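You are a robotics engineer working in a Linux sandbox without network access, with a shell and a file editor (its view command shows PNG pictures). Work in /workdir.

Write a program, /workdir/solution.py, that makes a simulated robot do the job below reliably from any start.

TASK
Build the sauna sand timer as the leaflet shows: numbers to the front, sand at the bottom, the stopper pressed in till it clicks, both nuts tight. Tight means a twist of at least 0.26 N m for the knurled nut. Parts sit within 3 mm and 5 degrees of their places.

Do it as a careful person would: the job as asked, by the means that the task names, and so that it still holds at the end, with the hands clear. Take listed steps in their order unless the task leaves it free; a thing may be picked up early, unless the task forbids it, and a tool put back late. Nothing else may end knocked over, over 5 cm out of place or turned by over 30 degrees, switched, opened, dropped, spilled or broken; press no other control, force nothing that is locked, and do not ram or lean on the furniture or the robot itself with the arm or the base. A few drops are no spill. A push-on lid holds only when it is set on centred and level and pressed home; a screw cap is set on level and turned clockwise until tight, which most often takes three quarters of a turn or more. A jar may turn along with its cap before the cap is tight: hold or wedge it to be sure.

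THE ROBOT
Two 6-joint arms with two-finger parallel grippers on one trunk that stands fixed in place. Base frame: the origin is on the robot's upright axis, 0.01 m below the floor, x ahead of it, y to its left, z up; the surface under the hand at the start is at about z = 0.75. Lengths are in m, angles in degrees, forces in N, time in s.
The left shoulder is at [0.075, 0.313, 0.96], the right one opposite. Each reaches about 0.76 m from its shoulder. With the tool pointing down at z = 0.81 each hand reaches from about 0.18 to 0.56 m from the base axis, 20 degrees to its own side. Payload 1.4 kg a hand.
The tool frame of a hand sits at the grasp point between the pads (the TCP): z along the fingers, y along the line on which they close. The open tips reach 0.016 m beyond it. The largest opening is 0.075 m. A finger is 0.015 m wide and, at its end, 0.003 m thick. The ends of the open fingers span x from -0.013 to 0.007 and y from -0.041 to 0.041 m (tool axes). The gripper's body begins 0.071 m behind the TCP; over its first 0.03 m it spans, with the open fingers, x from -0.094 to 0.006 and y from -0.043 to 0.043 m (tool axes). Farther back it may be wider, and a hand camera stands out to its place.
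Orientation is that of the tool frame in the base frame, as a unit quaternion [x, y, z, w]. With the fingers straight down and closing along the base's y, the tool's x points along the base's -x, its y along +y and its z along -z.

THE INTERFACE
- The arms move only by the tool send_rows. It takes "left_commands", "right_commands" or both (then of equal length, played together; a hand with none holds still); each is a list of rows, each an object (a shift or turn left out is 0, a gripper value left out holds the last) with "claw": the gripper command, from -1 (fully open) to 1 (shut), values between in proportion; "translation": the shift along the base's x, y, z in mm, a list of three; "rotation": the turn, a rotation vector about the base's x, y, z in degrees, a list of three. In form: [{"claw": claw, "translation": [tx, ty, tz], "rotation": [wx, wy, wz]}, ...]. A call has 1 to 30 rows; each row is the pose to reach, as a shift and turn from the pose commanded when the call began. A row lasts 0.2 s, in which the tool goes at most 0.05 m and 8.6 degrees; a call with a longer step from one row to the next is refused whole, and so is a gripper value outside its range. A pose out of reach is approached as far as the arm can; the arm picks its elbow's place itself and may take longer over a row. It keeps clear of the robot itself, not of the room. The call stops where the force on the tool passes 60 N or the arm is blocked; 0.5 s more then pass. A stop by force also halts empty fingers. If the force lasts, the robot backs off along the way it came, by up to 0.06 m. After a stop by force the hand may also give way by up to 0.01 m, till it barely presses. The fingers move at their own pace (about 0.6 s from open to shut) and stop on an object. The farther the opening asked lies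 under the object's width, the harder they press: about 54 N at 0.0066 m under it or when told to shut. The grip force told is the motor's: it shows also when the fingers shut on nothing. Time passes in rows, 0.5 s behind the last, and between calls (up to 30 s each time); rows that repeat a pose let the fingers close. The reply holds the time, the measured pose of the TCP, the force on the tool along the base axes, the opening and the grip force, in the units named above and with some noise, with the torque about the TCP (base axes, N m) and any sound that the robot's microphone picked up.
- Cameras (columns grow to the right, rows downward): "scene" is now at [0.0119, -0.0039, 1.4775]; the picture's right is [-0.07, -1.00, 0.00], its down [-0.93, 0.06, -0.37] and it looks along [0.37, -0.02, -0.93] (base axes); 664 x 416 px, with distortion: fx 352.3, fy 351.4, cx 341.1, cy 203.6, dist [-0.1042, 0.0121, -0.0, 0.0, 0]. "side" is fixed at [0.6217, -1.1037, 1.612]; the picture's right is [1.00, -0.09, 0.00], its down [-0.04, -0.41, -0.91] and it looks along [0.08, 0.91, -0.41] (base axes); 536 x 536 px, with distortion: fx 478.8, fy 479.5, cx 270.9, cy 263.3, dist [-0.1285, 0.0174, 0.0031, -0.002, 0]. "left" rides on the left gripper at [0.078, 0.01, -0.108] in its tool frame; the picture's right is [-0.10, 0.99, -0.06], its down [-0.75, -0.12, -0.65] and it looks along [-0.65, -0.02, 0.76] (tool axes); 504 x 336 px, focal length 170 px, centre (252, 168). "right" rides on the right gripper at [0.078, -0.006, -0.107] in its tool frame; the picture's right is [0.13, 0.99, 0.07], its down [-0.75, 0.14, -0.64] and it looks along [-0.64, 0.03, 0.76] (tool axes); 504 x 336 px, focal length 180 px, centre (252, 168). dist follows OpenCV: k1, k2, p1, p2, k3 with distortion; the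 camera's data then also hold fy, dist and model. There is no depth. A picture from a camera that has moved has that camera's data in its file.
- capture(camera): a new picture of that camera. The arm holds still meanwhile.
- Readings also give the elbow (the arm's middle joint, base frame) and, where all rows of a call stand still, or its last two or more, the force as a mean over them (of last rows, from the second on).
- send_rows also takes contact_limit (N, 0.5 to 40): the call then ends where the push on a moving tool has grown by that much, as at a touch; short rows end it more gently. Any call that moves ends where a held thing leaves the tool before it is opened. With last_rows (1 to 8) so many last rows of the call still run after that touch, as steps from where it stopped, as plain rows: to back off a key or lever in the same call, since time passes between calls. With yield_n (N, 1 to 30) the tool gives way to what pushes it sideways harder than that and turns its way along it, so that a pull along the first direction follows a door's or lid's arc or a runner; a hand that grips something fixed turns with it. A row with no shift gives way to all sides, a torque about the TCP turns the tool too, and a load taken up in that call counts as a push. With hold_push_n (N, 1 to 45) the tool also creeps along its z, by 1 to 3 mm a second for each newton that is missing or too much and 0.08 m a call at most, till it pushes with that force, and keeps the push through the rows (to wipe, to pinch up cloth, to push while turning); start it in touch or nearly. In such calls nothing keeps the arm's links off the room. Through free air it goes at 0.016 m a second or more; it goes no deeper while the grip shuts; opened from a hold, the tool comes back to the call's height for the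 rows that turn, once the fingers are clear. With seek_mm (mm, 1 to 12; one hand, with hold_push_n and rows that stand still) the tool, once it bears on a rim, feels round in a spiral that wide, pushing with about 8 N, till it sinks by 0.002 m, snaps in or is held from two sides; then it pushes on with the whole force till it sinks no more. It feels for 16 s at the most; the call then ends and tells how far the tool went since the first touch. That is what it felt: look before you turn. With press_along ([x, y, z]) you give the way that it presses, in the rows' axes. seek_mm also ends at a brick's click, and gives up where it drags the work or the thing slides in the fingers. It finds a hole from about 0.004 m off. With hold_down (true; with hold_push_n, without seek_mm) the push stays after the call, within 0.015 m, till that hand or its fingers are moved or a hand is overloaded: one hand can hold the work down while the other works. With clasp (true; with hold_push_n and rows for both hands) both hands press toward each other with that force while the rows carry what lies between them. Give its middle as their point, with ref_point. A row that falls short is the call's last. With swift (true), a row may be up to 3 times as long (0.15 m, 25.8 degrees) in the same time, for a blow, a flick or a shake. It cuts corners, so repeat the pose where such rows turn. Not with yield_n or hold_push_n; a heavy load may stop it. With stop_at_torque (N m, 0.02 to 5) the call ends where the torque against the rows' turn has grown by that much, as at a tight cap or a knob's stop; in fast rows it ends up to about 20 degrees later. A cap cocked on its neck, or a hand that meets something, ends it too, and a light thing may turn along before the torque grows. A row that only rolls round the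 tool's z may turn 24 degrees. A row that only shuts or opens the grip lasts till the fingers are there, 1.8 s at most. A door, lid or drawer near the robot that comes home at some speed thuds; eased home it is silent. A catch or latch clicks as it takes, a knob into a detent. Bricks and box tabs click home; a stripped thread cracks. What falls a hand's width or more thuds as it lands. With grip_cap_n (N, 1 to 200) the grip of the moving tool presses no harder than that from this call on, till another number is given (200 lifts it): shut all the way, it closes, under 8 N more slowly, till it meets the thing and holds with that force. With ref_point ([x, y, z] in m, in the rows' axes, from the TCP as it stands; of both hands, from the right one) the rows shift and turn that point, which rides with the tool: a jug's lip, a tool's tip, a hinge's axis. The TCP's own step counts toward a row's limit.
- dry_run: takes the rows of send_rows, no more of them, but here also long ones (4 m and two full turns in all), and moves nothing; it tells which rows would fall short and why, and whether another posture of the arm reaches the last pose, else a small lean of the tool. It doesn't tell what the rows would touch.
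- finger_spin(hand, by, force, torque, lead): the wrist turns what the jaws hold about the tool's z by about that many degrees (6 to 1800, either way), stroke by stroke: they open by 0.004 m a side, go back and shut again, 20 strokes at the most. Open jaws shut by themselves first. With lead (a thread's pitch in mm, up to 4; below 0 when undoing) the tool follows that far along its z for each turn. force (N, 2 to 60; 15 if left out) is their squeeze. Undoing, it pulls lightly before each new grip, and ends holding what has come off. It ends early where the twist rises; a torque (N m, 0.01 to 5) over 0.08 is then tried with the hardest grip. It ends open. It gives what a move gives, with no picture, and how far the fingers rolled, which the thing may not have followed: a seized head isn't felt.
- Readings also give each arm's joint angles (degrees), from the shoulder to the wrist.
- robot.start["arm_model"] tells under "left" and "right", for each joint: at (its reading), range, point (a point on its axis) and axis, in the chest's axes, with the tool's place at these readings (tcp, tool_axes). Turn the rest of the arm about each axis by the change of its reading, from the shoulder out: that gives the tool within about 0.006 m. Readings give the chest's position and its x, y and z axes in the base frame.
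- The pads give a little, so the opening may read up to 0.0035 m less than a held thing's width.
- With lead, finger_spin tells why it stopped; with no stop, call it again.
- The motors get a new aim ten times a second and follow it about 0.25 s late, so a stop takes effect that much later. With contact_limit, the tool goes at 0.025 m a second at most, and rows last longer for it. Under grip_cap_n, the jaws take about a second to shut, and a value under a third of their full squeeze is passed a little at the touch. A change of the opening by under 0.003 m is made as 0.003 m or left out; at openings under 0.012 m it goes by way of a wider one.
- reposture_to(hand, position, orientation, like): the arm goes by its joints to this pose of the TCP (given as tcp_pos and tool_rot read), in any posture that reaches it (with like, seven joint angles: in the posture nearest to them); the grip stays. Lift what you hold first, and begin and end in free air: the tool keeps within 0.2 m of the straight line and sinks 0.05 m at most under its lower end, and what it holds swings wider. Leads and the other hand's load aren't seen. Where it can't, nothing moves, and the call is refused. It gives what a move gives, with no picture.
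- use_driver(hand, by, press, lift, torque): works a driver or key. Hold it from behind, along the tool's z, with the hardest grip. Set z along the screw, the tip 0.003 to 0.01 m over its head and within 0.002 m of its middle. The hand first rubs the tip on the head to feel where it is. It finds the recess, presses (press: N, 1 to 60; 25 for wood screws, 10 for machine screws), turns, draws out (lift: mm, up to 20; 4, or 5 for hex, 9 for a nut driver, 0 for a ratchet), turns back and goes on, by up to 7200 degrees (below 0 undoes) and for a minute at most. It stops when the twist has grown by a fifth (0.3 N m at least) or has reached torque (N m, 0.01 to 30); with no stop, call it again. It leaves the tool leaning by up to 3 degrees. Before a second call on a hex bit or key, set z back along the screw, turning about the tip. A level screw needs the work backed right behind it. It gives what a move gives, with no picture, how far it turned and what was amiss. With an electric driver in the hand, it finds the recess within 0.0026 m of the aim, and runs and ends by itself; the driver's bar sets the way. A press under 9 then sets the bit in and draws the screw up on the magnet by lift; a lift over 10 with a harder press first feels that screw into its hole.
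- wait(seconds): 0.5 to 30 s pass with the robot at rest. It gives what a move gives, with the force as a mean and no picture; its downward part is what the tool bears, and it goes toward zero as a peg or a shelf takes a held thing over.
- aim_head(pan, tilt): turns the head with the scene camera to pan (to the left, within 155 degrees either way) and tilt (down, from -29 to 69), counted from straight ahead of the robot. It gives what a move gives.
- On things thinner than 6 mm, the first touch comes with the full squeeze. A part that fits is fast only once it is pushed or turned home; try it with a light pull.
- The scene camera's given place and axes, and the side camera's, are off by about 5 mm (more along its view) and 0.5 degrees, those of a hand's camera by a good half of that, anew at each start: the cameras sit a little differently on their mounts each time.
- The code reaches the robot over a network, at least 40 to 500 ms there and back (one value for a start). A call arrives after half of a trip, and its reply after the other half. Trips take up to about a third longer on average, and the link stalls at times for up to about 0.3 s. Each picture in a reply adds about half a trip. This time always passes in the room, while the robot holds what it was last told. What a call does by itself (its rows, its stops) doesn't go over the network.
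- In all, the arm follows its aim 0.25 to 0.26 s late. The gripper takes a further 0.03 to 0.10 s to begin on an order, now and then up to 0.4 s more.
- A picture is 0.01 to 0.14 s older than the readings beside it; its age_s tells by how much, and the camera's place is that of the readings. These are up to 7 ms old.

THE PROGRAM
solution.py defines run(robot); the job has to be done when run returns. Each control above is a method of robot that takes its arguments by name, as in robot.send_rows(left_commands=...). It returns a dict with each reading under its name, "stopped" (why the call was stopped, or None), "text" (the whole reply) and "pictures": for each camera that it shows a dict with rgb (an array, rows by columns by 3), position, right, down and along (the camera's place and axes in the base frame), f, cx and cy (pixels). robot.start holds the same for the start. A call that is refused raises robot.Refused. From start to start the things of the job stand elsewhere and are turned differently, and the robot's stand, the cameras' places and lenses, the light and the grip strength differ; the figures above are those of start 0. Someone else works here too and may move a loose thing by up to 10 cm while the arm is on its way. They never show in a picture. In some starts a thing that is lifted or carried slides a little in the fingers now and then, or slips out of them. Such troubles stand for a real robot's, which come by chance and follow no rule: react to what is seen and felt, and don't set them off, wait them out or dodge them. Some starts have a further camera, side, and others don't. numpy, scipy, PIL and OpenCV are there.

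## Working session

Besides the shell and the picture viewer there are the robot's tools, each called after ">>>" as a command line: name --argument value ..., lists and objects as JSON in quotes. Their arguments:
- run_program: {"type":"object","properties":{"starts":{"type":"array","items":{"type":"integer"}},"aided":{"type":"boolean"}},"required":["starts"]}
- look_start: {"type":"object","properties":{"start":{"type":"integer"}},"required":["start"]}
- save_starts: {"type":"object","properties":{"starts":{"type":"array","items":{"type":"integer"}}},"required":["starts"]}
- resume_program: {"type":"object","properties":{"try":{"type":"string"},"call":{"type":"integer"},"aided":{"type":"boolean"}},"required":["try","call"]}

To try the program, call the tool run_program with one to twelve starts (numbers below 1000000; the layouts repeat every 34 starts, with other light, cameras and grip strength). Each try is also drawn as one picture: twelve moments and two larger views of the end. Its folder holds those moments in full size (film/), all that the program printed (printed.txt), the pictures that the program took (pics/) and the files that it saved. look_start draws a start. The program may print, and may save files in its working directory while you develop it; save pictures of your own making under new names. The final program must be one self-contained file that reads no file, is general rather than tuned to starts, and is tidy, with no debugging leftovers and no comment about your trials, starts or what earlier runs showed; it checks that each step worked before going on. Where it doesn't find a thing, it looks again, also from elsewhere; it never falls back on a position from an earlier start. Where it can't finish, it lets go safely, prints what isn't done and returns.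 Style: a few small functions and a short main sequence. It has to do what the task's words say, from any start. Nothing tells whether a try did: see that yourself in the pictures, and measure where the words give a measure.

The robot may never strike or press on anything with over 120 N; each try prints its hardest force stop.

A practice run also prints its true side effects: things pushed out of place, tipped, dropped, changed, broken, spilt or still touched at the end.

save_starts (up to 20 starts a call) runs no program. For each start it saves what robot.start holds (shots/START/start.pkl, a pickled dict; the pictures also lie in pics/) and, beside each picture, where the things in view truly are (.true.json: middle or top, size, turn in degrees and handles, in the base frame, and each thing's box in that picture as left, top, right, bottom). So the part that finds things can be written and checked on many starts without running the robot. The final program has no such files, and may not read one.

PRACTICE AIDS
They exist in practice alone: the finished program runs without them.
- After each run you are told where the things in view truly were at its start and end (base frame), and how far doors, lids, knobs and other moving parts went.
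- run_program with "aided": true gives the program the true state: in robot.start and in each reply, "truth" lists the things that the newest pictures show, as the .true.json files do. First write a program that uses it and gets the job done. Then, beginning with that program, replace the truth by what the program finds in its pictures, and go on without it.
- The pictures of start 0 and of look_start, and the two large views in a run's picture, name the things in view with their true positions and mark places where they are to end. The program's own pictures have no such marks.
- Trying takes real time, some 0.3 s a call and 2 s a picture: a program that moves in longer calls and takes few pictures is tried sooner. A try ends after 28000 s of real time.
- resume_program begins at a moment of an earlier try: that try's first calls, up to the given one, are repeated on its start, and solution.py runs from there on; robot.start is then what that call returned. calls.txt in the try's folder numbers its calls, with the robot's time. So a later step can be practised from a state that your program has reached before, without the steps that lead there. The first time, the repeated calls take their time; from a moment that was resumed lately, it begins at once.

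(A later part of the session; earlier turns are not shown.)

```bash
cd /workdir; cat src/85_finish.py src/87_scale.py src/90_run.py; cat dev/build.py dev/brief.sh dev/f.py dev/c.py dev/dbg.py
```

```text
# ---------------------------------------------------------------- pressing and screwing

NUT_TURNS = 7
TIGHT = 0.26
# By how much a nut's twist has to pass that. Each time that the pads slip on it, less will do.
MARGINS = (0.12, 0.06, 0.03, 0.0)


def make_finger(rig, hand):
    """Shuts a hand where there is nothing for it to catch hold of."""
    rig.park(*HANDS)
    rig.shut(hand, 20)


def check_seat(rig, hand, name):
    """Sees how deep a part sits in its place."""
    pictures = rig.look(hand)
    follow_shift(rig.model, pictures, name, doubt(0.5, 2, 0.5, 0))
    if is_gone(rig.model, pictures, name):
        rig.model.hang(name, "board")
        raise Trouble(f"the {name} has left its place")


def press(rig, name):
    """Presses straight down on a part, harder and harder, till it clicks."""
    model = rig.model

    def top():
        return carry(model.where(name), 2 * KIT[name].middle * model.size)

    hand, T = steepest_pose(model, top())
    make_finger(rig, hand)
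    rig.travel(hand, lifted(T, 0.02))
    check_seat(rig, hand, name)
    rig.settle(hand, FINGERTIP, pose(top() + 0.003 * UP, T[:3, :3]), 1.5 * MM)
    joints, leaning = joint_angles(hand, rig.aim[hand])[0], rig.leaning(hand, model.joints[hand], FINGERTIP)
    for force in range(4, 57, 4):
        rig.drive(hand, [joints + leaning * f for f in (force - 3, force - 2, force - 1, force, force)])
        drift = (model.where(hand) @ FINGERTIP)[:3, 3] - top()
        say(' press', force, rig.force(hand), drift / MM)
        if rig.heard_click or np.linalg.norm(drift[:2]) > 0.008:
            break
    rig.drive(hand, [joints + leaning * f for f in range(force + 2, -1, -3)])
    rig.slide(hand, lifted(T, 0.025), 0.005)
    model.loosen(name, doubt(0.3, 1.5, 0.5, 0))
    model.loosen("base", NUDGED)
    if not rig.heard_click:
        raise Trouble(f"the {name} did not click")


def run_down(rig, hand, name, stroke, limit):
    """Turns the gripped nut through one stroke. Gives the twist at its end, or None if the nut got stiff."""
    model = rig.model
    foot = pose(model.where(name)[:3, 3])
    offset = pose((inverse(foot @ stroke[0]) @ model.where(hand))[:3, 3] * (1, 0, 1))
    poses = [foot @ T @ offset for T in (stroke[0], between(stroke[0], stroke[1], 0.35), *stroke[1:])]
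    for half in (poses[:len(poses) // 2 + 1], poses[len(poses) // 2:]):
        try:
            rig.guide(hand, half, STEADYING, stop_at_torque=limit)
        except Trouble:
            return None
        say(' turned', rig.twist(hand, name), rig.force(hand), (model.where(hand) - half[-1])[:3, 3] / MM)
        if rig.twist(hand, name) > limit:
            return None
    return rig.twist(hand, name)


def wind_up(rig, hand, name, friction):
    """Turns the gripped nut on in small steps till it is well tight. Gives the twist that it bore."""
    model, twists, borne = rig.model, [0.0], 0.0
    start, foot = model.where(hand), model.where(name)[:3, 3]
    for count in range(1, 10):
        rig.guide(hand, [swung(start, foot, count * 5 * DEG)], STEADYING)
        twists.append(rig.twist(hand, name) - friction)
        say(' wind', twists[-1], rig.force(hand), (inverse(model.where(hand)) @ model.where(name))[:3, 3] / MM)
        borne = max(borne, np.mean(twists[-2:]))
        rolled_off = abs(model.where(name, hand)[0, 3] - carry(inverse(start), foot)[0]) > 0.005
        if borne > TIGHT + MARGINS[0] or rolled_off or count >= 4 and borne < 0.07:
            break
    return borne


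def tighten(rig, name):
    """Runs a nut down its rod stroke by stroke, and turns it tight."""
    model, (hand, stroke) = rig.model, longest_stroke(rig.model, name)
    frictions, stiff, windings, per_turn = [0.05], False, [], 360 / STROKE_STEP / (len(stroke) - 1)
    say('stroke', hand, len(stroke) * 8, np.arcsin(-stroke[0][2, 2]) / DEG)

    def foot(height=0.0):
        return pose(model.where(name)[:3, 3] + height * UP)

    rig.park(OTHER[hand])
    rig.open(hand, NUT_OPENING)
    rig.travel(hand, foot(0.025) @ stroke[0])
    for count in range(int(2 * NUT_TURNS * per_turn)):
        if count % 3 == 0 or stiff:
            check_seat(rig, hand, name)
            say(' nut', model.values[name][:3, 3] / MM / model.size)
        rig.settle(hand, PINCH, foot() @ stroke[0] @ PINCH, np.array([1.3, 1.3, 2]) * MM)
        rig.shut(hand, 200 if stiff else 40)
        if stiff:
            margin = np.take(MARGINS, sum(borne > TIGHT / 2 for borne in windings), mode="clip")
            windings.append(wind_up(rig, hand, name, np.median(frictions)))
            tight, stiff = windings[-1] > TIGHT + margin, windings[-1] > TIGHT / 2
            say('wound', count, tight, windings[-1], np.median(frictions), model.values[name][2, 3] / MM / model.size)
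        else:
            twist = run_down(rig, hand, name, stroke, 0.18 + 0.03 * min(len(windings), 4))
            tight, stiff = False, twist is None or count > (NUT_TURNS + 1.5) * per_turn
            frictions += [] if stiff else [twist]
        rig.open(hand, NUT_OPENING)
        if tight:
            return rig.rise(hand, 0.035)
        reached = np.argmin([np.linalg.norm(turn_between(T, model.where(hand))) for T in stroke])
        rig.follow(hand, [foot(0.007) @ T for T in stroke[reached::-1]])
        model.loosen(name, doubt(0, 0.7, 0, 0))
        model.loosen("base", NUDGED)
    raise Trouble(f"{name} did not get tight")


# ---------------------------------------------------------------- keeping the scale upright

def lean_of_scale(rig, hand):
    """Looks how far the scale's middle lies behind its place. Its slot is wide enough for it to lean either way."""
    model, pictures, trials = rig.model, rig.look(hand, unsure=["scale"]), []
    place = inverse(model.where("base")) @ place_of(model, "scale")
    for lean in np.linspace(-6, 6, 7) * DEG:
        trial = model.copy()
        trial.put("scale", place @ turn(0, lean), doubt(0.4, 0.3, 1.5, 0.5) * (1, 1, 1, 1, 0.1, 1), "base")
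        trial.fit(pictures, ["scale"])
        trials.append((edge_lengths(trial, pictures, "scale")[0], trial))
    say('leans', *[f'{t.values["scale"][1, 2] / DEG:.1f}:{s:.0f}' for s, t in trials])
    model.adopt(max(trials, key=score_of)[1])
    say('lean', carry(inverse(place) @ model.values["scale"], KIT["scale"].middle)[1] / MM, sighting(model, pictures, "scale"))
    if not is_seen(model, pictures, "scale"):
        raise Trouble("the scale can't be seen in its slot")
    return carry(inverse(place) @ model.values["scale"], KIT["scale"].middle)[1]


def prod_scale(rig, way):
    """Pushes the scale from behind (1) or from the front (-1), bit by bit, till it stands."""
    model, (hand, touch) = rig.model, prodding_pose(rig.model, way)

    def goal(distance):
        return place_of(model, "scale") @ pose((0, way * distance, 0)) @ touch

    make_finger(rig, hand)
    rig.travel(hand, goal(STAND_OFF))
    rig.look(hand, unsure=["scale"])
    for distance in np.array([15, 9, 6, *np.arange(4, -4.1, -1)]) * MM:
        rig.nudge(hand, 0.8 * (goal(distance) - model.where(hand))[:3, 3])
        say(' prod', distance / MM, (inverse(place_of(model, "scale")) @ model.where(hand) - touch)[:3, 3] / MM, rig.force(hand))
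        if distance < 5 * MM and way * lean_of_scale(rig, hand) < 0.9 * MM:
            break
    rig.slide(hand, pose((goal(STAND_OFF) - goal(0))[:3, 3]) @ rig.command(hand), 0.004)


def rock_back(rig):
    """Tips the built timer back a little, since no finger gets in front of the scale any more."""
    model, base = rig.model, rig.model.where("base")
    hand, T = steepest_pose(model, carry(base, np.array((0, -45, 118)) * MM * model.size))
    room, along = Room(model, hand, ignore=HANDS), base[:3, :3] @ unit(np.array([0, 1, 0.38]))
    touch = min((pose(base[:3, 1] * reach * MM) @ T for reach in range(25)), key=lambda at: abs(room.gap(at, 0)))
    make_finger(rig, hand)
    rig.travel(hand, lifted(T, 0.012))
    rig.look(hand)
    rig.settle(hand, FINGERTIP, T @ FINGERTIP, 2 * MM)
    start = rig.command(hand)
    for _ in range(10):
        left = 0.009 - (model.where(hand) - touch)[:3, 3] @ along
        say(' rock', left / MM, rig.force(hand))
        if left < 0.7 * MM:
            break
        rig.slide(hand, pose(along * np.clip(0.6 * left, 1.5 * MM, 0.01)) @ rig.command(hand), 2 * MM)
    rig.slide(hand, start, 2 * MM)
    model.loosen("base", NUDGED)


def straighten(rig, name):
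    """Looks at the scale from the side, and stands it up if it leans."""
    model = rig.model
    for upright in np.linspace(1.7, 2.4, 8) * MM:
        lean = lean_of_scale(rig, come_close(rig, name, model.where("base")[:3, 0]))
        if abs(lean) < upright:
            return
        if lean < 0 and model.parents["crossbar"] == "base":
            rock_back(rig)
        else:
            prod_scale(rig, np.sign(lean))
    raise Trouble(f"the {name} keeps leaning")


def straighten_for_now(rig, name):
    """A scale that still leans doesn't hold up the work, since it is seen to again at the end."""
    with contextlib.suppress(Trouble):
        straighten(rig, name)


# ---------------------------------------------------------------- the job

# The parts in the leaflet's order, and what is done to each once it is in its place.
STEPS = [("scale", straighten_for_now), ("glass", None), ("spindle 1", None), ("spindle 2", None),
         ("crossbar", None), ("stopper", press), ("washer 1", None), ("washer 2", None),
         ("nut 1", tighten), ("nut 2", tighten), ("scale", straighten)]
TRIES = 8


def back_off(rig):
    """Brings both hands up out of the work, opens those that hold no part, and notes a part that was lost."""
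    model = rig.model
    for hand in set(HANDS) - rig.parked:
        load = rig.load(hand)
        model.mishaps[hand].append(model.where(hand))
        with contextlib.suppress(Trouble):
            if not load and model.opening[hand] > EMPTY:
                rig.open(hand, model.opening[hand] + min(PLAYS))
            rig.rise(hand, 0.04)
        if load and model.opening[hand] < EMPTY:
            model.put(load[0], pose(on_mat(model, load[0])), resting_doubt(load[0]), "board")


def fit(rig, name, finish):
    """Mounts a part and finishes it off, and tries again after a mishap."""
    rig.after_mishap = False
    for _ in range(TRIES):
        try:
            mount(rig, name)
            return finish and finish(rig, name)
        except Trouble as trouble:
            print(f"{name.capitalize()}: {trouble}.")
            back_off(rig)
            rig.after_mishap = True
    raise Trouble(f"too much went wrong with the {name}")


def leave(rig):
    """Puts back what is still held, and takes the hands away."""
    back_off(rig)
    for hand in HANDS:
        with contextlib.suppress(Trouble):
            if rig.load(hand):
                set_down(rig, rig.load(hand)[0])
        with contextlib.suppress(Trouble):
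            rig.park(hand)


def run(robot):
    rig, todo = Rig(robot), list(STEPS)
    try:
        survey(rig)
        while todo:
            fit(rig, *todo[0])
            todo.pop(0)
        rig.park(*HANDS)
        print("The sand timer is built.")
    except Trouble as trouble:
        print(f"Stopped: {trouble}. Not done:", ", ".join(dict(todo)))
        leave(rig)
# build.py [final] | [extra.py] [resume RUN CALL [RUN CALL ...]]
import sys,glob,pickle,zlib,base64,re
a=sys.argv[1:]; s=''.join(open(f).read() for f in sorted(glob.glob('/workdir/src/*.py')))
if 'final' in a:
    s=re.sub(r'^ *say\(.*\n','',s,flags=re.M).rstrip()+'\n'
else:
    for f in a:
        if f.endswith('.py'): s+='\n'+open(f).read()
    st={}
    if 'resume' in a:
      r=a[a.index('resume')+1:]
      for run,c in zip(r[::2],r[1::2]):
        L=pickle.load(open(f'/workdir/runs/{run}/log.pkl','rb'))
        e=[x for x in L if x[0]=='snap' and x[1]==int(c) and x[2] not in('send','pic')] or [x for x in L if x[0]=='snap' and x[1]==int(c)]
        clock=[x[4]['clock'] for x in L if x[0]=='call' and x[1]<=int(c) and 'clock' in x[4]][-1]
        st[clock]=base64.b64encode(zlib.compress(pickle.dumps((e[-1][1],e[-1][3],e[-1][4])))).decode(); print('state',e[-1][2],clock); del L
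    s+=f'\n_STATE={st!r}\n_TRACE="survey mount take insert press tighten search_for read_scale confirm set_down locate back_off straighten rock_back prod_scale come_close".split()\n'+open('/workdir/dev/dbg.py').read()
open('/workdir/solution.py','w').write(s); compile(s,'s','exec')
for s in "$@"; do d=$(ls -d /workdir/runs/*_start$s | tail -1); echo == $d; python3 - $d/log.txt <<'P'
import sys,re
out=[];taps=0
for l in open(sys.argv[1]):
    l=l.rstrip(); b=l.split('] ',1)[-1].strip()
    if re.match(r'> (mount|tighten|straighten|press)',b): out.append('\n'+l.replace('> ','').replace(' min','m'))
    elif b.startswith('grip'): w=b.split(); out.append(f'{w[-5][0]}{w[-4]}/{float(w[-1]):.0f}')
    elif b.startswith('tap'): out.append('t')
    elif b.startswith('turned') and '(' not in b.split()[1]: out.append('.')
    elif b.startswith('SHIFTED'): out.append('SH'+re.search(r'\(.*?\)',b)[0])
    elif b.startswith('placed'): out.append(b.split(' base')[0][7:])
    elif b.startswith('TRUE'): out.append('TRUE'+b.split()[-1])
    elif b.startswith('lean '): out.append('L'+b.split()[1])
    elif b.startswith('press '): out.append(b.split()[1])
    elif re.match(r'!|TEXT|STUCK|missing|wound|stroke|Traceback|\w*Error|> (rock|prod|search|set_down)|cpu|marks|view 0',b): out.append(l[:110])
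print(' '.join(out).replace('t t','tt').replace('t t','tt').replace('. .','..').replace('. .','..'))
P
done
MINUTES = 45; TROUBLES = 5; SKIP = [7, 8, 9, 10, 11]
MINUTES = 75; TROUBLES = 6

# ---- practice harness
import pickle, time, traceback, base64, zlib, os
np.set_printoptions(precision=2, suppress=True, linewidth=200)
_LOG = []; _TXT = open('log.txt', 'w')
def say(*a): a[0] is None or print(f'[{_Spy.calls}]', *[round(float(x), 2) if isinstance(x, (float, np.floating)) else '(' + ' '.join(f'{v:.1f}' for v in x.ravel()) + ')' if isinstance(x, np.ndarray) else x for x in a], file=_TXT, flush=True)
_T0 = time.time(); _TROUBLES = [0]; _SC = [0]
class _Spy:
    calls = 0
    def __init__(s, robot): s.r = robot; s.extra = 'clock' not in robot.start; s.start = robot.wait(seconds=0.5) if s.extra else robot.start; s.Refused = robot.Refused
    def __getattr__(s, n):
        def f(**kw):
            if time.time() - _T0 > 60 * globals().get('MINUTES', 45) or _TROUBLES[0] > globals().get('TROUBLES', 2): raise RuntimeError('cap')
            o = getattr(s.r, n)(**kw); _Spy.calls += 1
            if n == 'capture' and o.get('truth'):
                for t in o['truth']:
                    if t['name'] == 'minute scale' and _RIG[0].model.parents.get('scale') == 'base' and _SC[-1] != (t['centre'], t['tilt']): _SC.append((t['centre'], t['tilt'])); say('TRUE scale', *_SC[-1])
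            _LOG.append(('call', _Spy.calls, n, kw, dict(o)))
            if n != 'capture':
                extra = [l for l in o['text'].split('\n') if not l.startswith(('clock', 'left_', 'right_', 'chest', 'head pan', 'left joints', 'right joints', 'truth'))]
                if extra: say('TEXT', extra)
            return o
        return f
_RIG = [None]
def snap(tag):
    rig = _RIG[0]; d = {k: v for k, v in vars(rig).items() if k not in ('robot', 'model', 'reply')}
    _LOG.append(('snap', _Spy.calls, tag, copy.deepcopy(vars(rig.model)), copy.deepcopy(d)))
_send = Rig.send
def _s(self, *a, **k):
    snap('send'); return _send(self, *a, **k)
Rig.send = _s
_pic = Rig.picture
def _p(self, *a, **k):
    snap('pic'); return _pic(self, *a, **k)
Rig.picture = _p
_init = Rig.__init__
def _i(self, robot):
    _init(self, robot); _RIG[0] = self
    if _STATE:
        _Spy.calls, m, d = pickle.loads(zlib.decompress(base64.b64decode(_STATE[min(_STATE, key=lambda c: abs(c - robot.start['clock']))]))); vars(self.model).update(m); vars(self).update(d); self.take_in(robot.start); _Spy.calls += robot.extra
Rig.__init__ = _i
def _trace(name):
    g = globals()[name]
    def f(*a, **k):
        args = [x for x in a if isinstance(x, str)]; t = time.process_time(); snap(name + ' ' + ' '.join(args)); say('>', name, *args, *([f'{(time.time() - _T0) / 60:.1f} min'] if name in ('mount', 'tighten', 'straighten') else [])); _TROUBLES[0] += name == 'back_off'
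        try: r = g(*a, **k)
        except Trouble as e: say('!', name, *args, e); raise
        if isinstance(r, (bool, np.bool_)): say('<', name, *args, r)
        return r
    globals()[name] = f; f.__name__ = name
for _n in _TRACE:
    if _n in globals(): _trace(_n)
STEPS = [(n, s and globals()[s.__name__]) for n, s in STEPS]
_survey, _fit, _STEP, _insert = survey, fit, [0], insert
def survey(rig):
    if 'board' not in rig.model.values: _survey(rig)
def fit(rig, name, finish):
    _STEP[0] += 1
    if _STEP[0] <= getattr(rig, 'stage', 0) or _STEP[0] in globals().get('SKIP', ()): return
    if 'DROP' in globals():
        try: _fit(rig, name, None)
        except Trouble:
            for h in HANDS:
                if rig.load(h): let_go(rig, rig.load(h)[0])
    else: _fit(rig, name, finish)
    rig.stage = _STEP[0]
    if _STEP[0] == 11 and globals().get('FORWARD'):
        say('FORWARD test'); hand, touch = prodding_pose(rig.model, 1); make_finger(rig, hand)
        goal = lambda d: place_of(rig.model, 'scale') @ pose((0, d, 0)) @ touch
        rig.travel(hand, goal(STAND_OFF))
        for d in (12, 4, 0, -2, -4, -6, -7):
            if lean_of_scale(rig, hand) < -2.5 * MM: break
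            rig.nudge(hand, 0.8 * (goal(d * MM) - rig.model.where(hand))[:3, 3])
        rig.slide(hand, pose((goal(STAND_OFF) - goal(0))[:3, 3]) @ rig.command(hand), 0.004)
        _fit(rig, name, finish)
def insert(rig, name, spin):
    if name in globals().get('DROP', ()):
        DROP.remove(name); hand = rig.model.parents[name]; d = np.random.default_rng(_Spy.calls).normal(size=2) * 0.006
        rig.rise(hand, 0.06); rig.open(hand, rig.model.opening[hand] + 0.008)
        rig.rise(hand, 0.07); rig.shut(hand, 20); raise Trouble('DROPPED')
    _insert(rig, name, spin)
_run = run
def run(robot):
    global _T0; _T0 = time.time()
    _LOG.append(('call', 0, 'start', {}, dict(robot.start)))
    try: _run(_Spy(robot))
    except Exception: say(traceback.format_exc()); print(traceback.format_exc()[-200:])
    finally:
        snap('end'); say('cpu', round(time.process_time())); pickle.dump(_LOG, open('log.pkl', 'wb'))
```

```bash
cd /workdir/dev; sh brief.sh 43 56 114; diff -r ../src_054 ../src; cat show.py tr.py near.py cmp.py
```

```text
== /workdir/runs/055_start43

[16] mount scale 0.5m SH(-0.2 -0.1 -0.1) [23] marks 1.0 0.02 -0.06 l0.29/66 [35] > set_down scale [47] ! set_down scale the scale did not stay standing [47] ! mount scale the scale did not stay standing 
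[49] mount scale 1.8m [53] > search_for scale [61] missing spindle 1 0.14 [65] ! read_scale the scale is no longer there [65] ! mount scale the scale is no longer there 
[67] mount scale 2.9m [71] > search_for scale [83] missing spindle 1 0.04 [88] ! read_scale the scale is no longer there [88] ! mount scale the scale is no longer there 
[90] mount scale 4.2m [94] > search_for scale [106] missing spindle 1 0.05 [110] ! read_scale the scale is no longer there [110] ! mount scale the scale is no longer there 
[112] mount scale 5.5m [116] > search_for scale [126] missing spindle 1 0.06 [130] ! read_scale the scale is no longer there [130] ! mount scale the scale is no longer there 
[132] mount scale 6.7m [135] > search_for scale [147] missing spindle 1 0.06 [151] ! read_scale the scale is no longer there [151] ! mount scale the scale is no longer there [151] Traceback (most recent call last): Traceback (most recent call last): RuntimeError: cap [151] cpu 136
== /workdir/runs/055_start56

[16] mount scale 0.5m [23] marks 1.0 0.02 0.0 l0.16/50 SH(-5.9 0.0 10.5) [36] > set_down scale [48] ! set_down scale the scale did not stay standing [48] ! mount scale the scale did not stay standing 
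[50] mount scale 1.9m [54] > search_for scale [64] missing spindle 1 -0.07 [68] marks 1.0 0.03 0.01 l0.01/-0 [80] > set_down scale [91] ! set_down scale the left hand is held back [91] ! mount scale the left hand is held back 
[92] mount scale 4.9m [92] > set_down scale [102] ! set_down scale the left hand is held back [102] ! mount scale the left hand is held back 
[103] mount scale 6.0m [103] > set_down scale [114] ! set_down scale the left hand is held back [114] ! mount scale the left hand is held back 
[115] mount scale 7.3m [115] > set_down scale [126] ! set_down scale the left hand is held back [126] ! mount scale the left hand is held back 
[127] mount scale 8.6m [127] > set_down scale SH(-0.2 0.1 -4.1) [138] ! set_down scale the left hand is held back [138] ! mount scale the left hand is held back [138] Traceback (most recent call last): Traceback (most recent call last): RuntimeError: cap [138] cpu 86
== /workdir/runs/055_start114

[16] mount scale 0.5m [23] marks 1.0 0.02 -0.07 l0.27/58 SH(0.3 1.8 -0.1) [35] > set_down scale [55] marks 1.0 0.12 -0.0 r0.76/10 SH(-3.5 -0.2 -0.1) tttttttttttttttttttttttttttttt [180] ! insert scale the scale doesn't go in [180] ! mount scale the scale doesn't go in 
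[183] mount scale 10.3m [183] > set_down scale [196] ! set_down scale the scale did not stay standing [196] ! mount scale the scale did not stay standing 
[198] mount scale 11.1m [203] > search_for scale [211] missing spindle 1 0.13 [214] ! read_scale the scale is no longer there [214] ! mount scale the scale is no longer there 
[216] mount scale 12.3m [219] > search_for scale [227] missing spindle 1 0.16 [230] marks 1.0 0.17 0.31 [230] ! take scale no hand can take the scale to its place [230] ! mount scale no hand can take the scale to its place 
[232] mount scale 13.8m [235] > search_for scale [243] missing spindle 1 0.16 [247] marks 1.0 0.03 0.29 [247] ! take scale no hand can take the scale to its place [247] ! mount scale no hand can take the scale to its place 
[249] mount scale 15.2m [253] > search_for scale [261] missing spindle 1 0.16 [264] marks 1.0 0.06 0.21 [264] ! take scale no hand can take the scale to its place [264] ! mount scale no hand can take the scale to its place [264] Traceback (most recent call last): Traceback (most recent call last): RuntimeError: cap [264] cpu 158
diff -r ../src_054/30_kit.py ../src/30_kit.py
52,55c52,57
<     finger.solid([(7.3, 0, 14), (7.3, 2, 13), (-4.6, 0, 15.8), (-4.6, 2, 15.8), (-18.6, 0, 0),
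<                   (7.3, 0, -13), (7.3, 6.5, -13), (-27, 0, -13), (-27, 6.5, -13)] * mirror)
<     return finger.solid([(7.3, 0, -11), (7.3, 6, -11), (-25, 0, -11), (-25, 6, -11), (8, 21, -50),
<                          (11, 0, -71), (11, 20, -71), (-75, 0, -71), (-75, 24, -71)] * mirror)
---
>     # The tip, the shank and the heel, each by its corners' x, thickness and z.
>     for piece in ([(7.3, 2.7, 15.6), (-4.6, 2.7, 15.8), (-18.6, 0, 0), (7.3, 6.5, -13), (-27, 6.5, -13)],
>                   [(7.3, 6, -11), (-25, 6, -11), (8, 21, -50), (11, 20, -71), (-75, 24, -71)],
>                   [(-45, 14, -38), (-98, 22, -62), (-98, 22, -74), (-45, 24, -74)]):
>         finger.solid(np.vstack([piece * mirror, piece * np.array([1, 0, 1])]))
>     return finger
diff -r ../src_054/50_model.py ../src/50_model.py
56a57
>         self.mishaps = {hand: [] for hand in HANDS}
diff -r ../src_054/55_find.py ../src/55_find.py
14c14
< CLEAR = {"scale": 0.4, "glass": 0.22, "spindle": 0.4, "crossbar": 0.45, "stopper": 0.55, "washer": 0.45,
---
> CLEAR = {"scale": 0.4, "glass": 0.22, "spindle": 0.4, "crossbar": 0.45, "stopper": 0.5, "washer": 0.45,
55c55
<     return sighting(model, pictures, name) < 0.6 * CLEAR[kind(name)]
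---
>     return sighting(model, pictures, name) < min(0.6 * CLEAR[kind(name)], 0.24)
diff -r ../src_054/60_room.py ../src/60_room.py
16a17,22
> def trust(model, hand, T):
>     """1 for a pose unlike those at which things went wrong, and about half as much for each that it is like."""
>     steps = [to_step(inverse(bad) @ T) / doubt(40, 40, 20, 20) for bad in model.mishaps[hand]]
>     return np.prod([1 - 0.5 * np.exp(-0.5 * step @ step) for step in steps])
> 
> 
diff -r ../src_054/75_plan.py ../src/75_plan.py
85c85
<         return min(first, ease(model, hand, high @ grip)) * (1 - 0.1 * lean)
---
>         return min(first, ease(model, hand, high @ grip)) * (1 - 0.1 * lean) * trust(model, hand, low @ grip)
222c222,223
<                 options.append((min(score, 0.2 + room.gap(touch, 0) / 0.008, room.gap(ready, 0) / 0.015), hand, T))
---
>                 score = min(score, 0.2 + room.gap(touch, 0) / 0.008, room.gap(ready, 0) / 0.015)
>                 options.append((score * trust(model, hand, touch), hand, T))
250c251
<             score = bound * np.mean(~model.hidden(eye, targets, ignore=KIT)) ** 2
---
>             score = bound * np.mean(~model.hidden(eye, targets, ignore=KIT)) ** 2 * trust(model, hand, T)
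266c267
<             strokes.append((free * (len(run) - 1) * np.sqrt(pitch), hand, run))
---
>             strokes.append((free * (len(run) - 1) * np.sqrt(pitch) * trust(model, hand, place @ run[0]), hand, run))
diff -r ../src_054/87_scale.py ../src/87_scale.py
3,5d2
< UPRIGHT = 2.1 * MM
< 
< 
24c21
<     """Pushes the scale from behind (1) or from the front (-1) till it stands. Gives the hand that did it."""
---
>     """Pushes the scale from behind (1) or from the front (-1), bit by bit, till it stands."""
32,34c29,30
<     for distance in np.array([15, 8, 4.5, 2, 0.5, -1, -2.5, -4]) * MM:
<         if way * lean_of_scale(rig, hand) < 0.9 * MM:
<             break
---
>     rig.look(hand, unsure=["scale"])
>     for distance in np.array([15, 9, 6, *np.arange(4, -4.1, -1)]) * MM:
36a33,34
>         if distance < 5 * MM and way * lean_of_scale(rig, hand) < 0.9 * MM:
>             break
38d35
<     return hand
65c62
<     for _ in range(5):
---
>     for upright in np.linspace(1.7, 2.4, 8) * MM:
67c64
<         if abs(lean) < UPRIGHT:
---
>         if abs(lean) < upright:
71,72c68,69
<         elif abs(lean_of_scale(rig, prod_scale(rig, np.sign(lean)))) < UPRIGHT:
<             return
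---
>         else:
>             prod_scale(rig, np.sign(lean))
diff -r ../src_054/90_run.py ../src/90_run.py
14a15
>         model.mishaps[hand].append(model.where(hand))
# show.py RUN first last [thing[:z_mm] zoom] [raw]  -> pics/b.png
from lib import *
a=[x for x in sys.argv[1:] if x not in('raw','both')]; L=load(a[0]); ims=[];lab=[]
for c,pic,s,tr in views(L):
    if (str(c) in a[1].split(",") if "," in a[1] else int(a[1])<=c<=int(a[2])):
        m=model_of(s); p=pic()
        for names in ([['mat'],m.things()] if 'both' in sys.argv else [['mat']] if 'raw' in sys.argv else [m.things()]):
            if len(a)>3:
                n,*z=a[3].split(':'); at=np.array([float(x) for x in (['0','0']+z)[-3:]])*MM if z else KIT[n].middle
                ims.append(draw(m,p,names,float(a[4]),(carry(m.where(n),at*m.size),(360,360))))
            else: ims.append(cv2.resize(draw(m,p,names,1.4),(705,470)))
            lab.append(f'{c} {p.camera}')
mont(ims,4 if len(a)>3 else 2,'/workdir/pics/b.png',lab)
# tr.py RUN first last thing hand
from lib import *
r,a,b,n,h=sys.argv[1:6]
for e in load(r):
    if e[0]=='call' and int(a)<=e[1]<=int(b):
        t=[x for x in e[4].get('truth') or [] if n in x['name']]
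        if e[2]=='capture': print(e[1],e[3]['camera'],*[(x['centre'],x['yaw'],x['tilt'],x['foot_top_z']) for x in t])
        elif h!='-': print(e[1],e[2],*[e[4][h+k] for k in ('_gripper_width','_ft_force','_tcp_pos')])
# near.py RUN hand call ... : what each piece of the hand is nearest to
from lib import *
np.set_printoptions(precision=1,suppress=True,linewidth=200)
L=load(sys.argv[1]); h=sys.argv[2]
for c in sys.argv[3:]:
    m=rig_at(L,int(c)).model; T=m.where(h); B=inverse(m.where('board')); print('call',c,'open',round(m.opening[h]/MM,1),'z',T[:3,2],'y',T[:3,1])
    for (shape,at),lab in zip(hand_pieces(m.opening[h]),('palm','cam','f+','f-')):
        z=carry(B@T@at,shape.corners)[:,2]; out=[(z.min()/MM,'floor',shape.corners[z.argmin()]/MM)]
        for n in KIT:
            if n in m.values:
                loc=carry(inverse(T@at)@m.where(n),KIT[n].cloud*m.size); g=shape.gaps(loc); out.append((g.min()/MM,n,loc[g.argmin()]/MM))
        print('  ',lab,*[f'{g:.1f} {n} {p}' for g,n,p in sorted(out,key=lambda x:x[0])[:3]])
    print('   bones',carry(B,bones(m,h,T))[:,2].min()/MM)
# cmp.py RUN first last name : model vs truth at each picture
from lib import *
np.set_printoptions(precision=0,suppress=True,linewidth=200)
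L=load(sys.argv[1]); a=sys.argv[2:]
for lo,hi,n in zip(a[::3],a[1::3],a[2::3]):
  print('--',n); last=None
  for c,pic,s,tr in views(L):
    if int(lo)<=c<=int(hi) and tr:
        m=model_of(s); T=m.where(n); mid=carry(T,KIT[n].middle*m.size)
        ts=[t for t in tr if kind(n) in t['name'].split()]
        if not ts: continue
        t=min(ts,key=lambda t:np.linalg.norm(t['centre']-mid)); p=pic()
        row=(t['centre'],t['tilt'],m.parents[n],int(np.arccos(T[2,2].clip(-1,1))/DEG))
        if row!=last: print(c,p.camera,t['centre'],t['yaw'],'tilt',t['tilt'],'| model',m.parents[n],(mid-t['centre'])/MM,'tilt',row[3],f'{sighting(m,[p],n):.2f}')
        last=row
```

```bash
cd /workdir/runs; sed -n 1,110p 055_start43/log.txt | cut -c1-170 | grep -v "locate\|confirm"
```

```text
[0] > survey
[16] > mount scale 0.5 min
[20] > read_scale
[20] > come_close scale
[23] sight scale 0.56 0.69 48.63 62.79
[23] SHIFTED scale (-0.2 -0.1 -0.1) (-0.5 0.1 3.2)
[23] marks 1.0 0.02 -0.06
[23] > take scale
[23] grip scale left 0.29 0.0 47.53 66.0
[27] sight scale 0.82 0.84 46.32 47.2
[28]    settle (-0.2 1.3 0.8) (-0.1 -0.2 0.2) (0.2 0.2 -0.2 0.2 0.1 -0.0)
[30] sight scale 0.67 0.69 44.37 45.52
[31]    settle (-0.1 -0.3 1.0) (-0.0 0.2 0.0) (0.2 0.2 -0.0 -0.1 0.1 -0.1)
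[32] width 47.53 46.6 31.3
[35] held (-1.5 -0.0 -0.4) (-0.0 -0.4 0.1) at (-285.0 31.7 20.4)
[35] sight scale 0.74 0.76 58.06 63.34
[35] spin 0.0
[35] > set_down scale
[35] spot (-187.8 -34.2 0.4) 59.48 (0.1 -0.1 1.0)
[39] held (-4.0 -0.4 2.9) (0.3 -3.0 0.2) at (-188.3 -82.5 25.8)
[39] sight scale 0.68 0.67 52.36 53.97
[40]    settle (-1.9 0.8 -1.8) (0.1 0.3 0.2) (0.0 -0.1 -0.3 0.1 -0.0 -0.2)
[42] held (-3.3 -0.2 0.2) (0.1 -1.6 0.1) at (-189.7 -84.8 4.2)
[42] sight scale 0.82 0.83 64.46 64.61
[43]    settle (0.7 0.6 0.0) (0.1 -0.2 -0.2) (0.0 0.0 -0.4 0.3 -0.2 -0.1)
[47] sight scale -0.02 0.31 -1.22 22.76
[47] ! set_down scale the scale did not stay standing
[47] ! mount scale the scale did not stay standing
[47] > back_off
[49] > mount scale 1.8 min
[53] > search_for scale
[61]   trial scale 0.06 0.44 (0.3 0.3) True (-156.0 169.0 3.3) (1.0 0.0 0.0)
[61]   trial scale 0.06 0.46 (0.3 0.3) True (-165.2 171.7 0.8) (1.0 0.1 -0.1)
[61]   trial scale 0.06 0.53 (0.3 0.4) True (-164.2 -42.7 3.6) (-0.7 0.7 0.0)
[61]   trial scale 0.06 0.42 (0.3 0.3) True (-173.1 168.9 2.6) (1.0 0.0 -0.0)
[61]   trial scale 0.06 0.42 (0.3 0.3) True (-173.1 168.9 2.6) (1.0 0.0 -0.0)
[61]   trial scale 0.06 0.46 (0.3 0.3) True (-138.5 172.0 2.0) (-1.0 0.0 -0.0)
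[61]   trial scale 0 0.45 (0.3 0.3) True (-155.5 167.2 4.3) (1.0 -0.0 0.0)
[61]   trial scale 0 0.46 (0.3 0.3) True (-164.7 172.1 0.7) (1.0 0.1 -0.1)
[61]   trial scale 0 0.52 (0.3 0.4) True (-165.5 -40.6 4.0) (-0.7 0.7 0.0)
[61]   trial scale 0 0.43 (0.3 0.3) True (-171.9 168.9 2.4) (1.0 0.0 0.0)
[61]   trial scale 0 0.43 (0.3 0.3) True (-171.9 168.9 2.4) (1.0 0.0 0.0)
[61]   trial scale 0 0.46 (0.3 0.3) True (-137.8 169.4 4.8) (-1.0 -0.0 0.0)
[61]   trial scale 0 0.14 (0.1 0.1) True (-192.5 -36.1 56.9) (-0.1 -0.1 1.0)
[61] missing spindle 1 0.14
[61] > read_scale
[61] > come_close scale
[65] sight scale 0.25 0.36 19.55 30.05
[65] ! read_scale the scale is no longer there
[65] ! mount scale the scale is no longer there
[65] > back_off
[67] > mount scale 2.9 min
[71] > search_for scale
[83]   trial scale 0.06 0.51 (0.3 0.4) True (-167.8 -39.7 3.1) (-0.7 0.8 0.0)
[83]   trial scale 0.06 0.51 (0.3 0.4) True (-127.0 -155.0 52.6) (-0.1 -0.1 1.0)
[83]   trial scale 0.06 0.51 (0.3 0.4) True (-173.9 -32.7 3.1) (-0.7 0.8 0.0)
[83]   trial scale 0.06 0.51 (0.3 0.4) True (-173.9 -32.7 3.1) (-0.7 0.8 0.0)
[83]   trial scale 0.06 0.51 (0.3 0.4) True (-95.8 -153.3 52.6) (0.0 -0.1 1.0)
[83]   trial scale 0.06 0.51 (0.3 0.4) True (-173.7 -32.9 3.1) (-0.7 0.8 0.0)
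[83]   trial scale 0 0.53 (0.3 0.4) True (-167.8 -39.7 3.3) (-0.7 0.8 -0.0)
[83]   trial scale 0 0.52 (0.3 0.4) True (-126.1 -154.7 53.0) (-0.1 -0.1 1.0)
[83]   trial scale 0 0.51 (0.3 0.4) True (-103.7 -156.5 57.3) (-0.1 -0.1 1.0)
[83]   trial scale 0 0.51 (0.3 0.4) True (-175.4 -31.1 3.1) (-0.7 0.8 0.0)
[83]   trial scale 0 0.51 (0.3 0.4) True (-175.4 -31.1 3.1) (-0.7 0.8 0.0)
[83]   trial scale 0 0.51 (0.3 0.4) True (-174.2 -32.2 3.3) (-0.7 0.7 -0.0)
[83]   trial scale 0 0.53 (0.3 0.4) True (-167.5 -39.9 3.2) (-0.7 0.7 -0.0)
[83] missing spindle 1 0.04
[83] > read_scale
[83] > come_close scale
[88] sight scale 0.18 0.26 24.27 33.56
```

```bash
cd /workdir/dev; export OMP_NUM_THREADS=1 OPENBLAS_NUM_THREADS=1; cat lib.py; python cmp.py 055_start43 16 48 scale 16 48 "spindle 1" 16 48 "spindle 2"; python cmp.py 055_start56 16 49 scale 16 49 "spindle 1";  python cmp.py 055_start114 16 197 scale 16 197 "spindle 1"; python show.py 055_start43 35 48
```

```text
import sys; sys.path.insert(0,'/workdir/dev')
from u import *
import time
say=print
for _f in sorted(glob.glob('/workdir/src/*.py')): exec(compile(open(_f).read(),_f,'exec'))
def tpose(o,h): return pose(o[h+'_tcp_pos'],Rotation.from_quat(o[h+'_tool_rot']).as_matrix())
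def draw(m,p,names,s=3,box=None):
    im=cv2.resize((255*(p.rgb[...,::-1]/255)**.7).astype(np.uint8),None,fx=s,fy=s,interpolation=cv2.INTER_CUBIC)
    for o in m.outlines([p],names):
        for u in o.uv: cv2.circle(im,tuple((((u+.5)*s-.5)*16).astype(int)),8 if s<4 else 20,(255,0,255),-1,cv2.LINE_AA,4)
    if box is not None:
        c=p.project(carry(inverse(m.camera_frame(p)[0]),box[0]))*s; im=cv2.getRectSubPix(im,box[1],tuple(np.round(c)+.5))
    return im if p.camera=='scene' else im[::-1,::-1].copy()

def rundir(r): return sorted(glob.glob(f'/workdir/runs/{r}'))[-1] if '_' in r else sorted(glob.glob(f'/workdir/runs/*_start{r}'))[-1]
def load(r): return pickle.load(open(rundir(r)+'/log.pkl','rb'))
def model_of(e):
    m=Model(); vars(m).update(copy.deepcopy(e[3])); return m
def views(L):
    "call number, picture, and the model as it was when the arm next moved"
    for i,e in enumerate(L):
        if e[0]=='call' and e[2]=='capture':
            s=next((x for x in L[i:] if x[0]=='snap' and x[2] in('send','end')),None)
            yield e[1],(lambda e=e:Picture(e[3]['camera'],e[4]['pictures'][e[3]['camera']])),s,e[4].get('truth')
def true_err(m,TT):
    out={}
    for n in KIT:
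        c=[T for t,T in TT.items() if kind(t)==kind(n)]
        if n in m.values and c and n not in('board','base'):
            E=m.where(n,'base'); out[n]=min(((E[:3,3]-(inverse(TT['base'])@T)[:3,3])*1000 for T in c),key=np.linalg.norm)
    return out
def rig_at(L,c,tag=None):
    e=[x for x in L if x[0]=='snap' and x[1]==c and (tag is None or x[2].startswith(tag))][-1]
    rig=Rig.__new__(Rig); rig.model=model_of(e); vars(rig).update(copy.deepcopy(e[4])); rig.drive=lambda h,p,**k: print('drive',h,len(p)); return rig
def why(rig,hand,T):
    model,room,load=rig.model,Room(rig.model,hand),rig.load(hand)
    gap=lambda at,l=load: room.gap(lifted(at,-SAG),model.opening[hand],l)
    print('ends',[(e[:3,3],gap(e),gap(e,None)) for e in (model.where(hand),T)])
    for height in room.floor+np.arange(0.05,0.4,0.04):
        path=route(model,hand,T,height); print(round(height-room.floor,2),[int(1000*gap(model.hand_at(hand,j))) for j in path])
def heading(T): return np.arctan2(T[1,0],T[0,0])
-- scale
16 left [0.556, 0.349, 0.812] 99.0 tilt 1 | model board [-7. -1.  0.] tilt 0 0.58
27 left [0.556, 0.349, 0.812] 99.0 tilt 1 | model board [-3. -2. -0.] tilt 1 0.31
35 left [0.553, 0.348, 0.839] 99.0 tilt 1 | model left [-3. -1. -0.] tilt 2 0.74
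39 left [0.454, 0.233, 0.846] -20.0 tilt 5 | model left [-5. -4. -2.] tilt 3 0.68
42 left [0.45, 0.231, 0.822] -21.0 tilt 7 | model left [-4. -3.  0.] tilt 7 0.82
47 left [0.447, 0.204, 0.777] -39.0 tilt 90 | model board [-1. 23. 34.] tilt 5 -0.02
-- spindle 1
16 left [0.443, 0.21, 0.807] -105.0 tilt 0 | model board [-5. -1.  1.] tilt 0 0.88
47 left [0.403, 0.166, 0.769] -40.0 tilt 90 | model board [36. 41. 39.] tilt 0 0.06
-- spindle 2
16 left [0.412, 0.338, 0.807] 20.0 tilt 0 | model board [-5. -1.  1.] tilt 0 0.82
-- scale
16 left [0.669, 0.215, 0.807] 83.0 tilt 1 | model board [-10.   1.   2.] tilt 1 0.69
27 left [0.669, 0.215, 0.807] 83.0 tilt 1 | model board [-7.  2.  2.] tilt 0 0.10
36 left [0.666, 0.216, 0.831] 83.0 tilt 2 | model left [-3.  2.  1.] tilt 2 0.75
40 left [0.513, 0.174, 0.833] -7.0 tilt 6 | model left [-3. -1. -0.] tilt 5 0.76
43 left [0.514, 0.171, 0.818] -7.0 tilt 6 | model left [-3.  0.  0.] tilt 6 0.77
48 left [0.473, 0.142, 0.77] -12.0 tilt 90 | model board [38. 27. 37.] tilt 5 0.02
-- spindle 1
16 left [0.51, 0.146, 0.802] -67.0 tilt 0 | model board [-4.  1.  4.] tilt 0 0.88
48 left [0.475, 0.099, 0.762] -12.0 tilt 90 | model board [33. 49. 42.] tilt 0 0.03
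-- scale
16 left [0.554, 0.362, 0.811] 99.0 tilt 1 | model board [-2. -1.  1.] tilt 1 0.62
23 left [0.554, 0.362, 0.811] 99.0 tilt 1 | model board [-1. -1.  2.] tilt 0 0.68
30 left [0.554, 0.362, 0.811] 99.0 tilt 1 | model board [ 1. -0.  0.] tilt 1 0.71
35 left [0.553, 0.361, 0.834] 99.0 tilt 1 | model left [-1. -1.  2.] tilt 0 0.71
39 left [0.445, 0.197, 0.845] 12.0 tilt 8 | model left [ 0. -2. -0.] tilt 9 0.61
42 left [0.44, 0.196, 0.819] 12.0 tilt 4 | model left [ 0. -2.  1.] tilt 5 0.70
47 left [0.443, 0.198, 0.809] 12.0 tilt 5 | model board [-1. -1.  2.] tilt 5 0.85
69 right [0.439, 0.195, 0.833] 12.0 tilt 6 | model right [-1.  1.  4.] tilt 8 0.72
76 right [0.563, 0.062, 0.837] -76.0 tilt 2 | model right [1. 1. 3.] tilt 1 0.69
80 right [0.562, 0.065, 0.832] -76.0 tilt 0 | model right [1. 1. 3.] tilt 0 0.69
104 right [0.563, 0.064, 0.836] -74.0 tilt 1 | model right [1. 2. 2.] tilt 0 0.66
125 right [0.563, 0.065, 0.837] -74.0 tilt 1 | model right [0. 1. 3.] tilt 1 0.67
142 right [0.563, 0.065, 0.839] -77.0 tilt 1 | model right [1. 1. 2.] tilt 0 0.73
161 right [0.563, 0.065, 0.834] -76.0 tilt 1 | model right [0. 1. 2.] tilt 0 0.67
188 right [0.417, 0.209, 0.851] -72.0 tilt 6 | model right [1. 1. 1.] tilt 5 0.80
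191 right [0.416, 0.207, 0.82] -73.0 tilt 6 | model right [1. 1. 3.] tilt 5 0.75
196 right [0.461, 0.212, 0.772] -67.0 tilt 90 | model board [-49.  -1.  40.] tilt 2 0.20
-- spindle 1
16 left [0.438, 0.215, 0.806] -127.0 tilt 0 | model board [-1. -0.  2.] tilt 0 0.87
196 right [0.492, 0.243, 0.767] -67.0 tilt 90 | model board [-56. -29.  42.] tilt 0 nan
```

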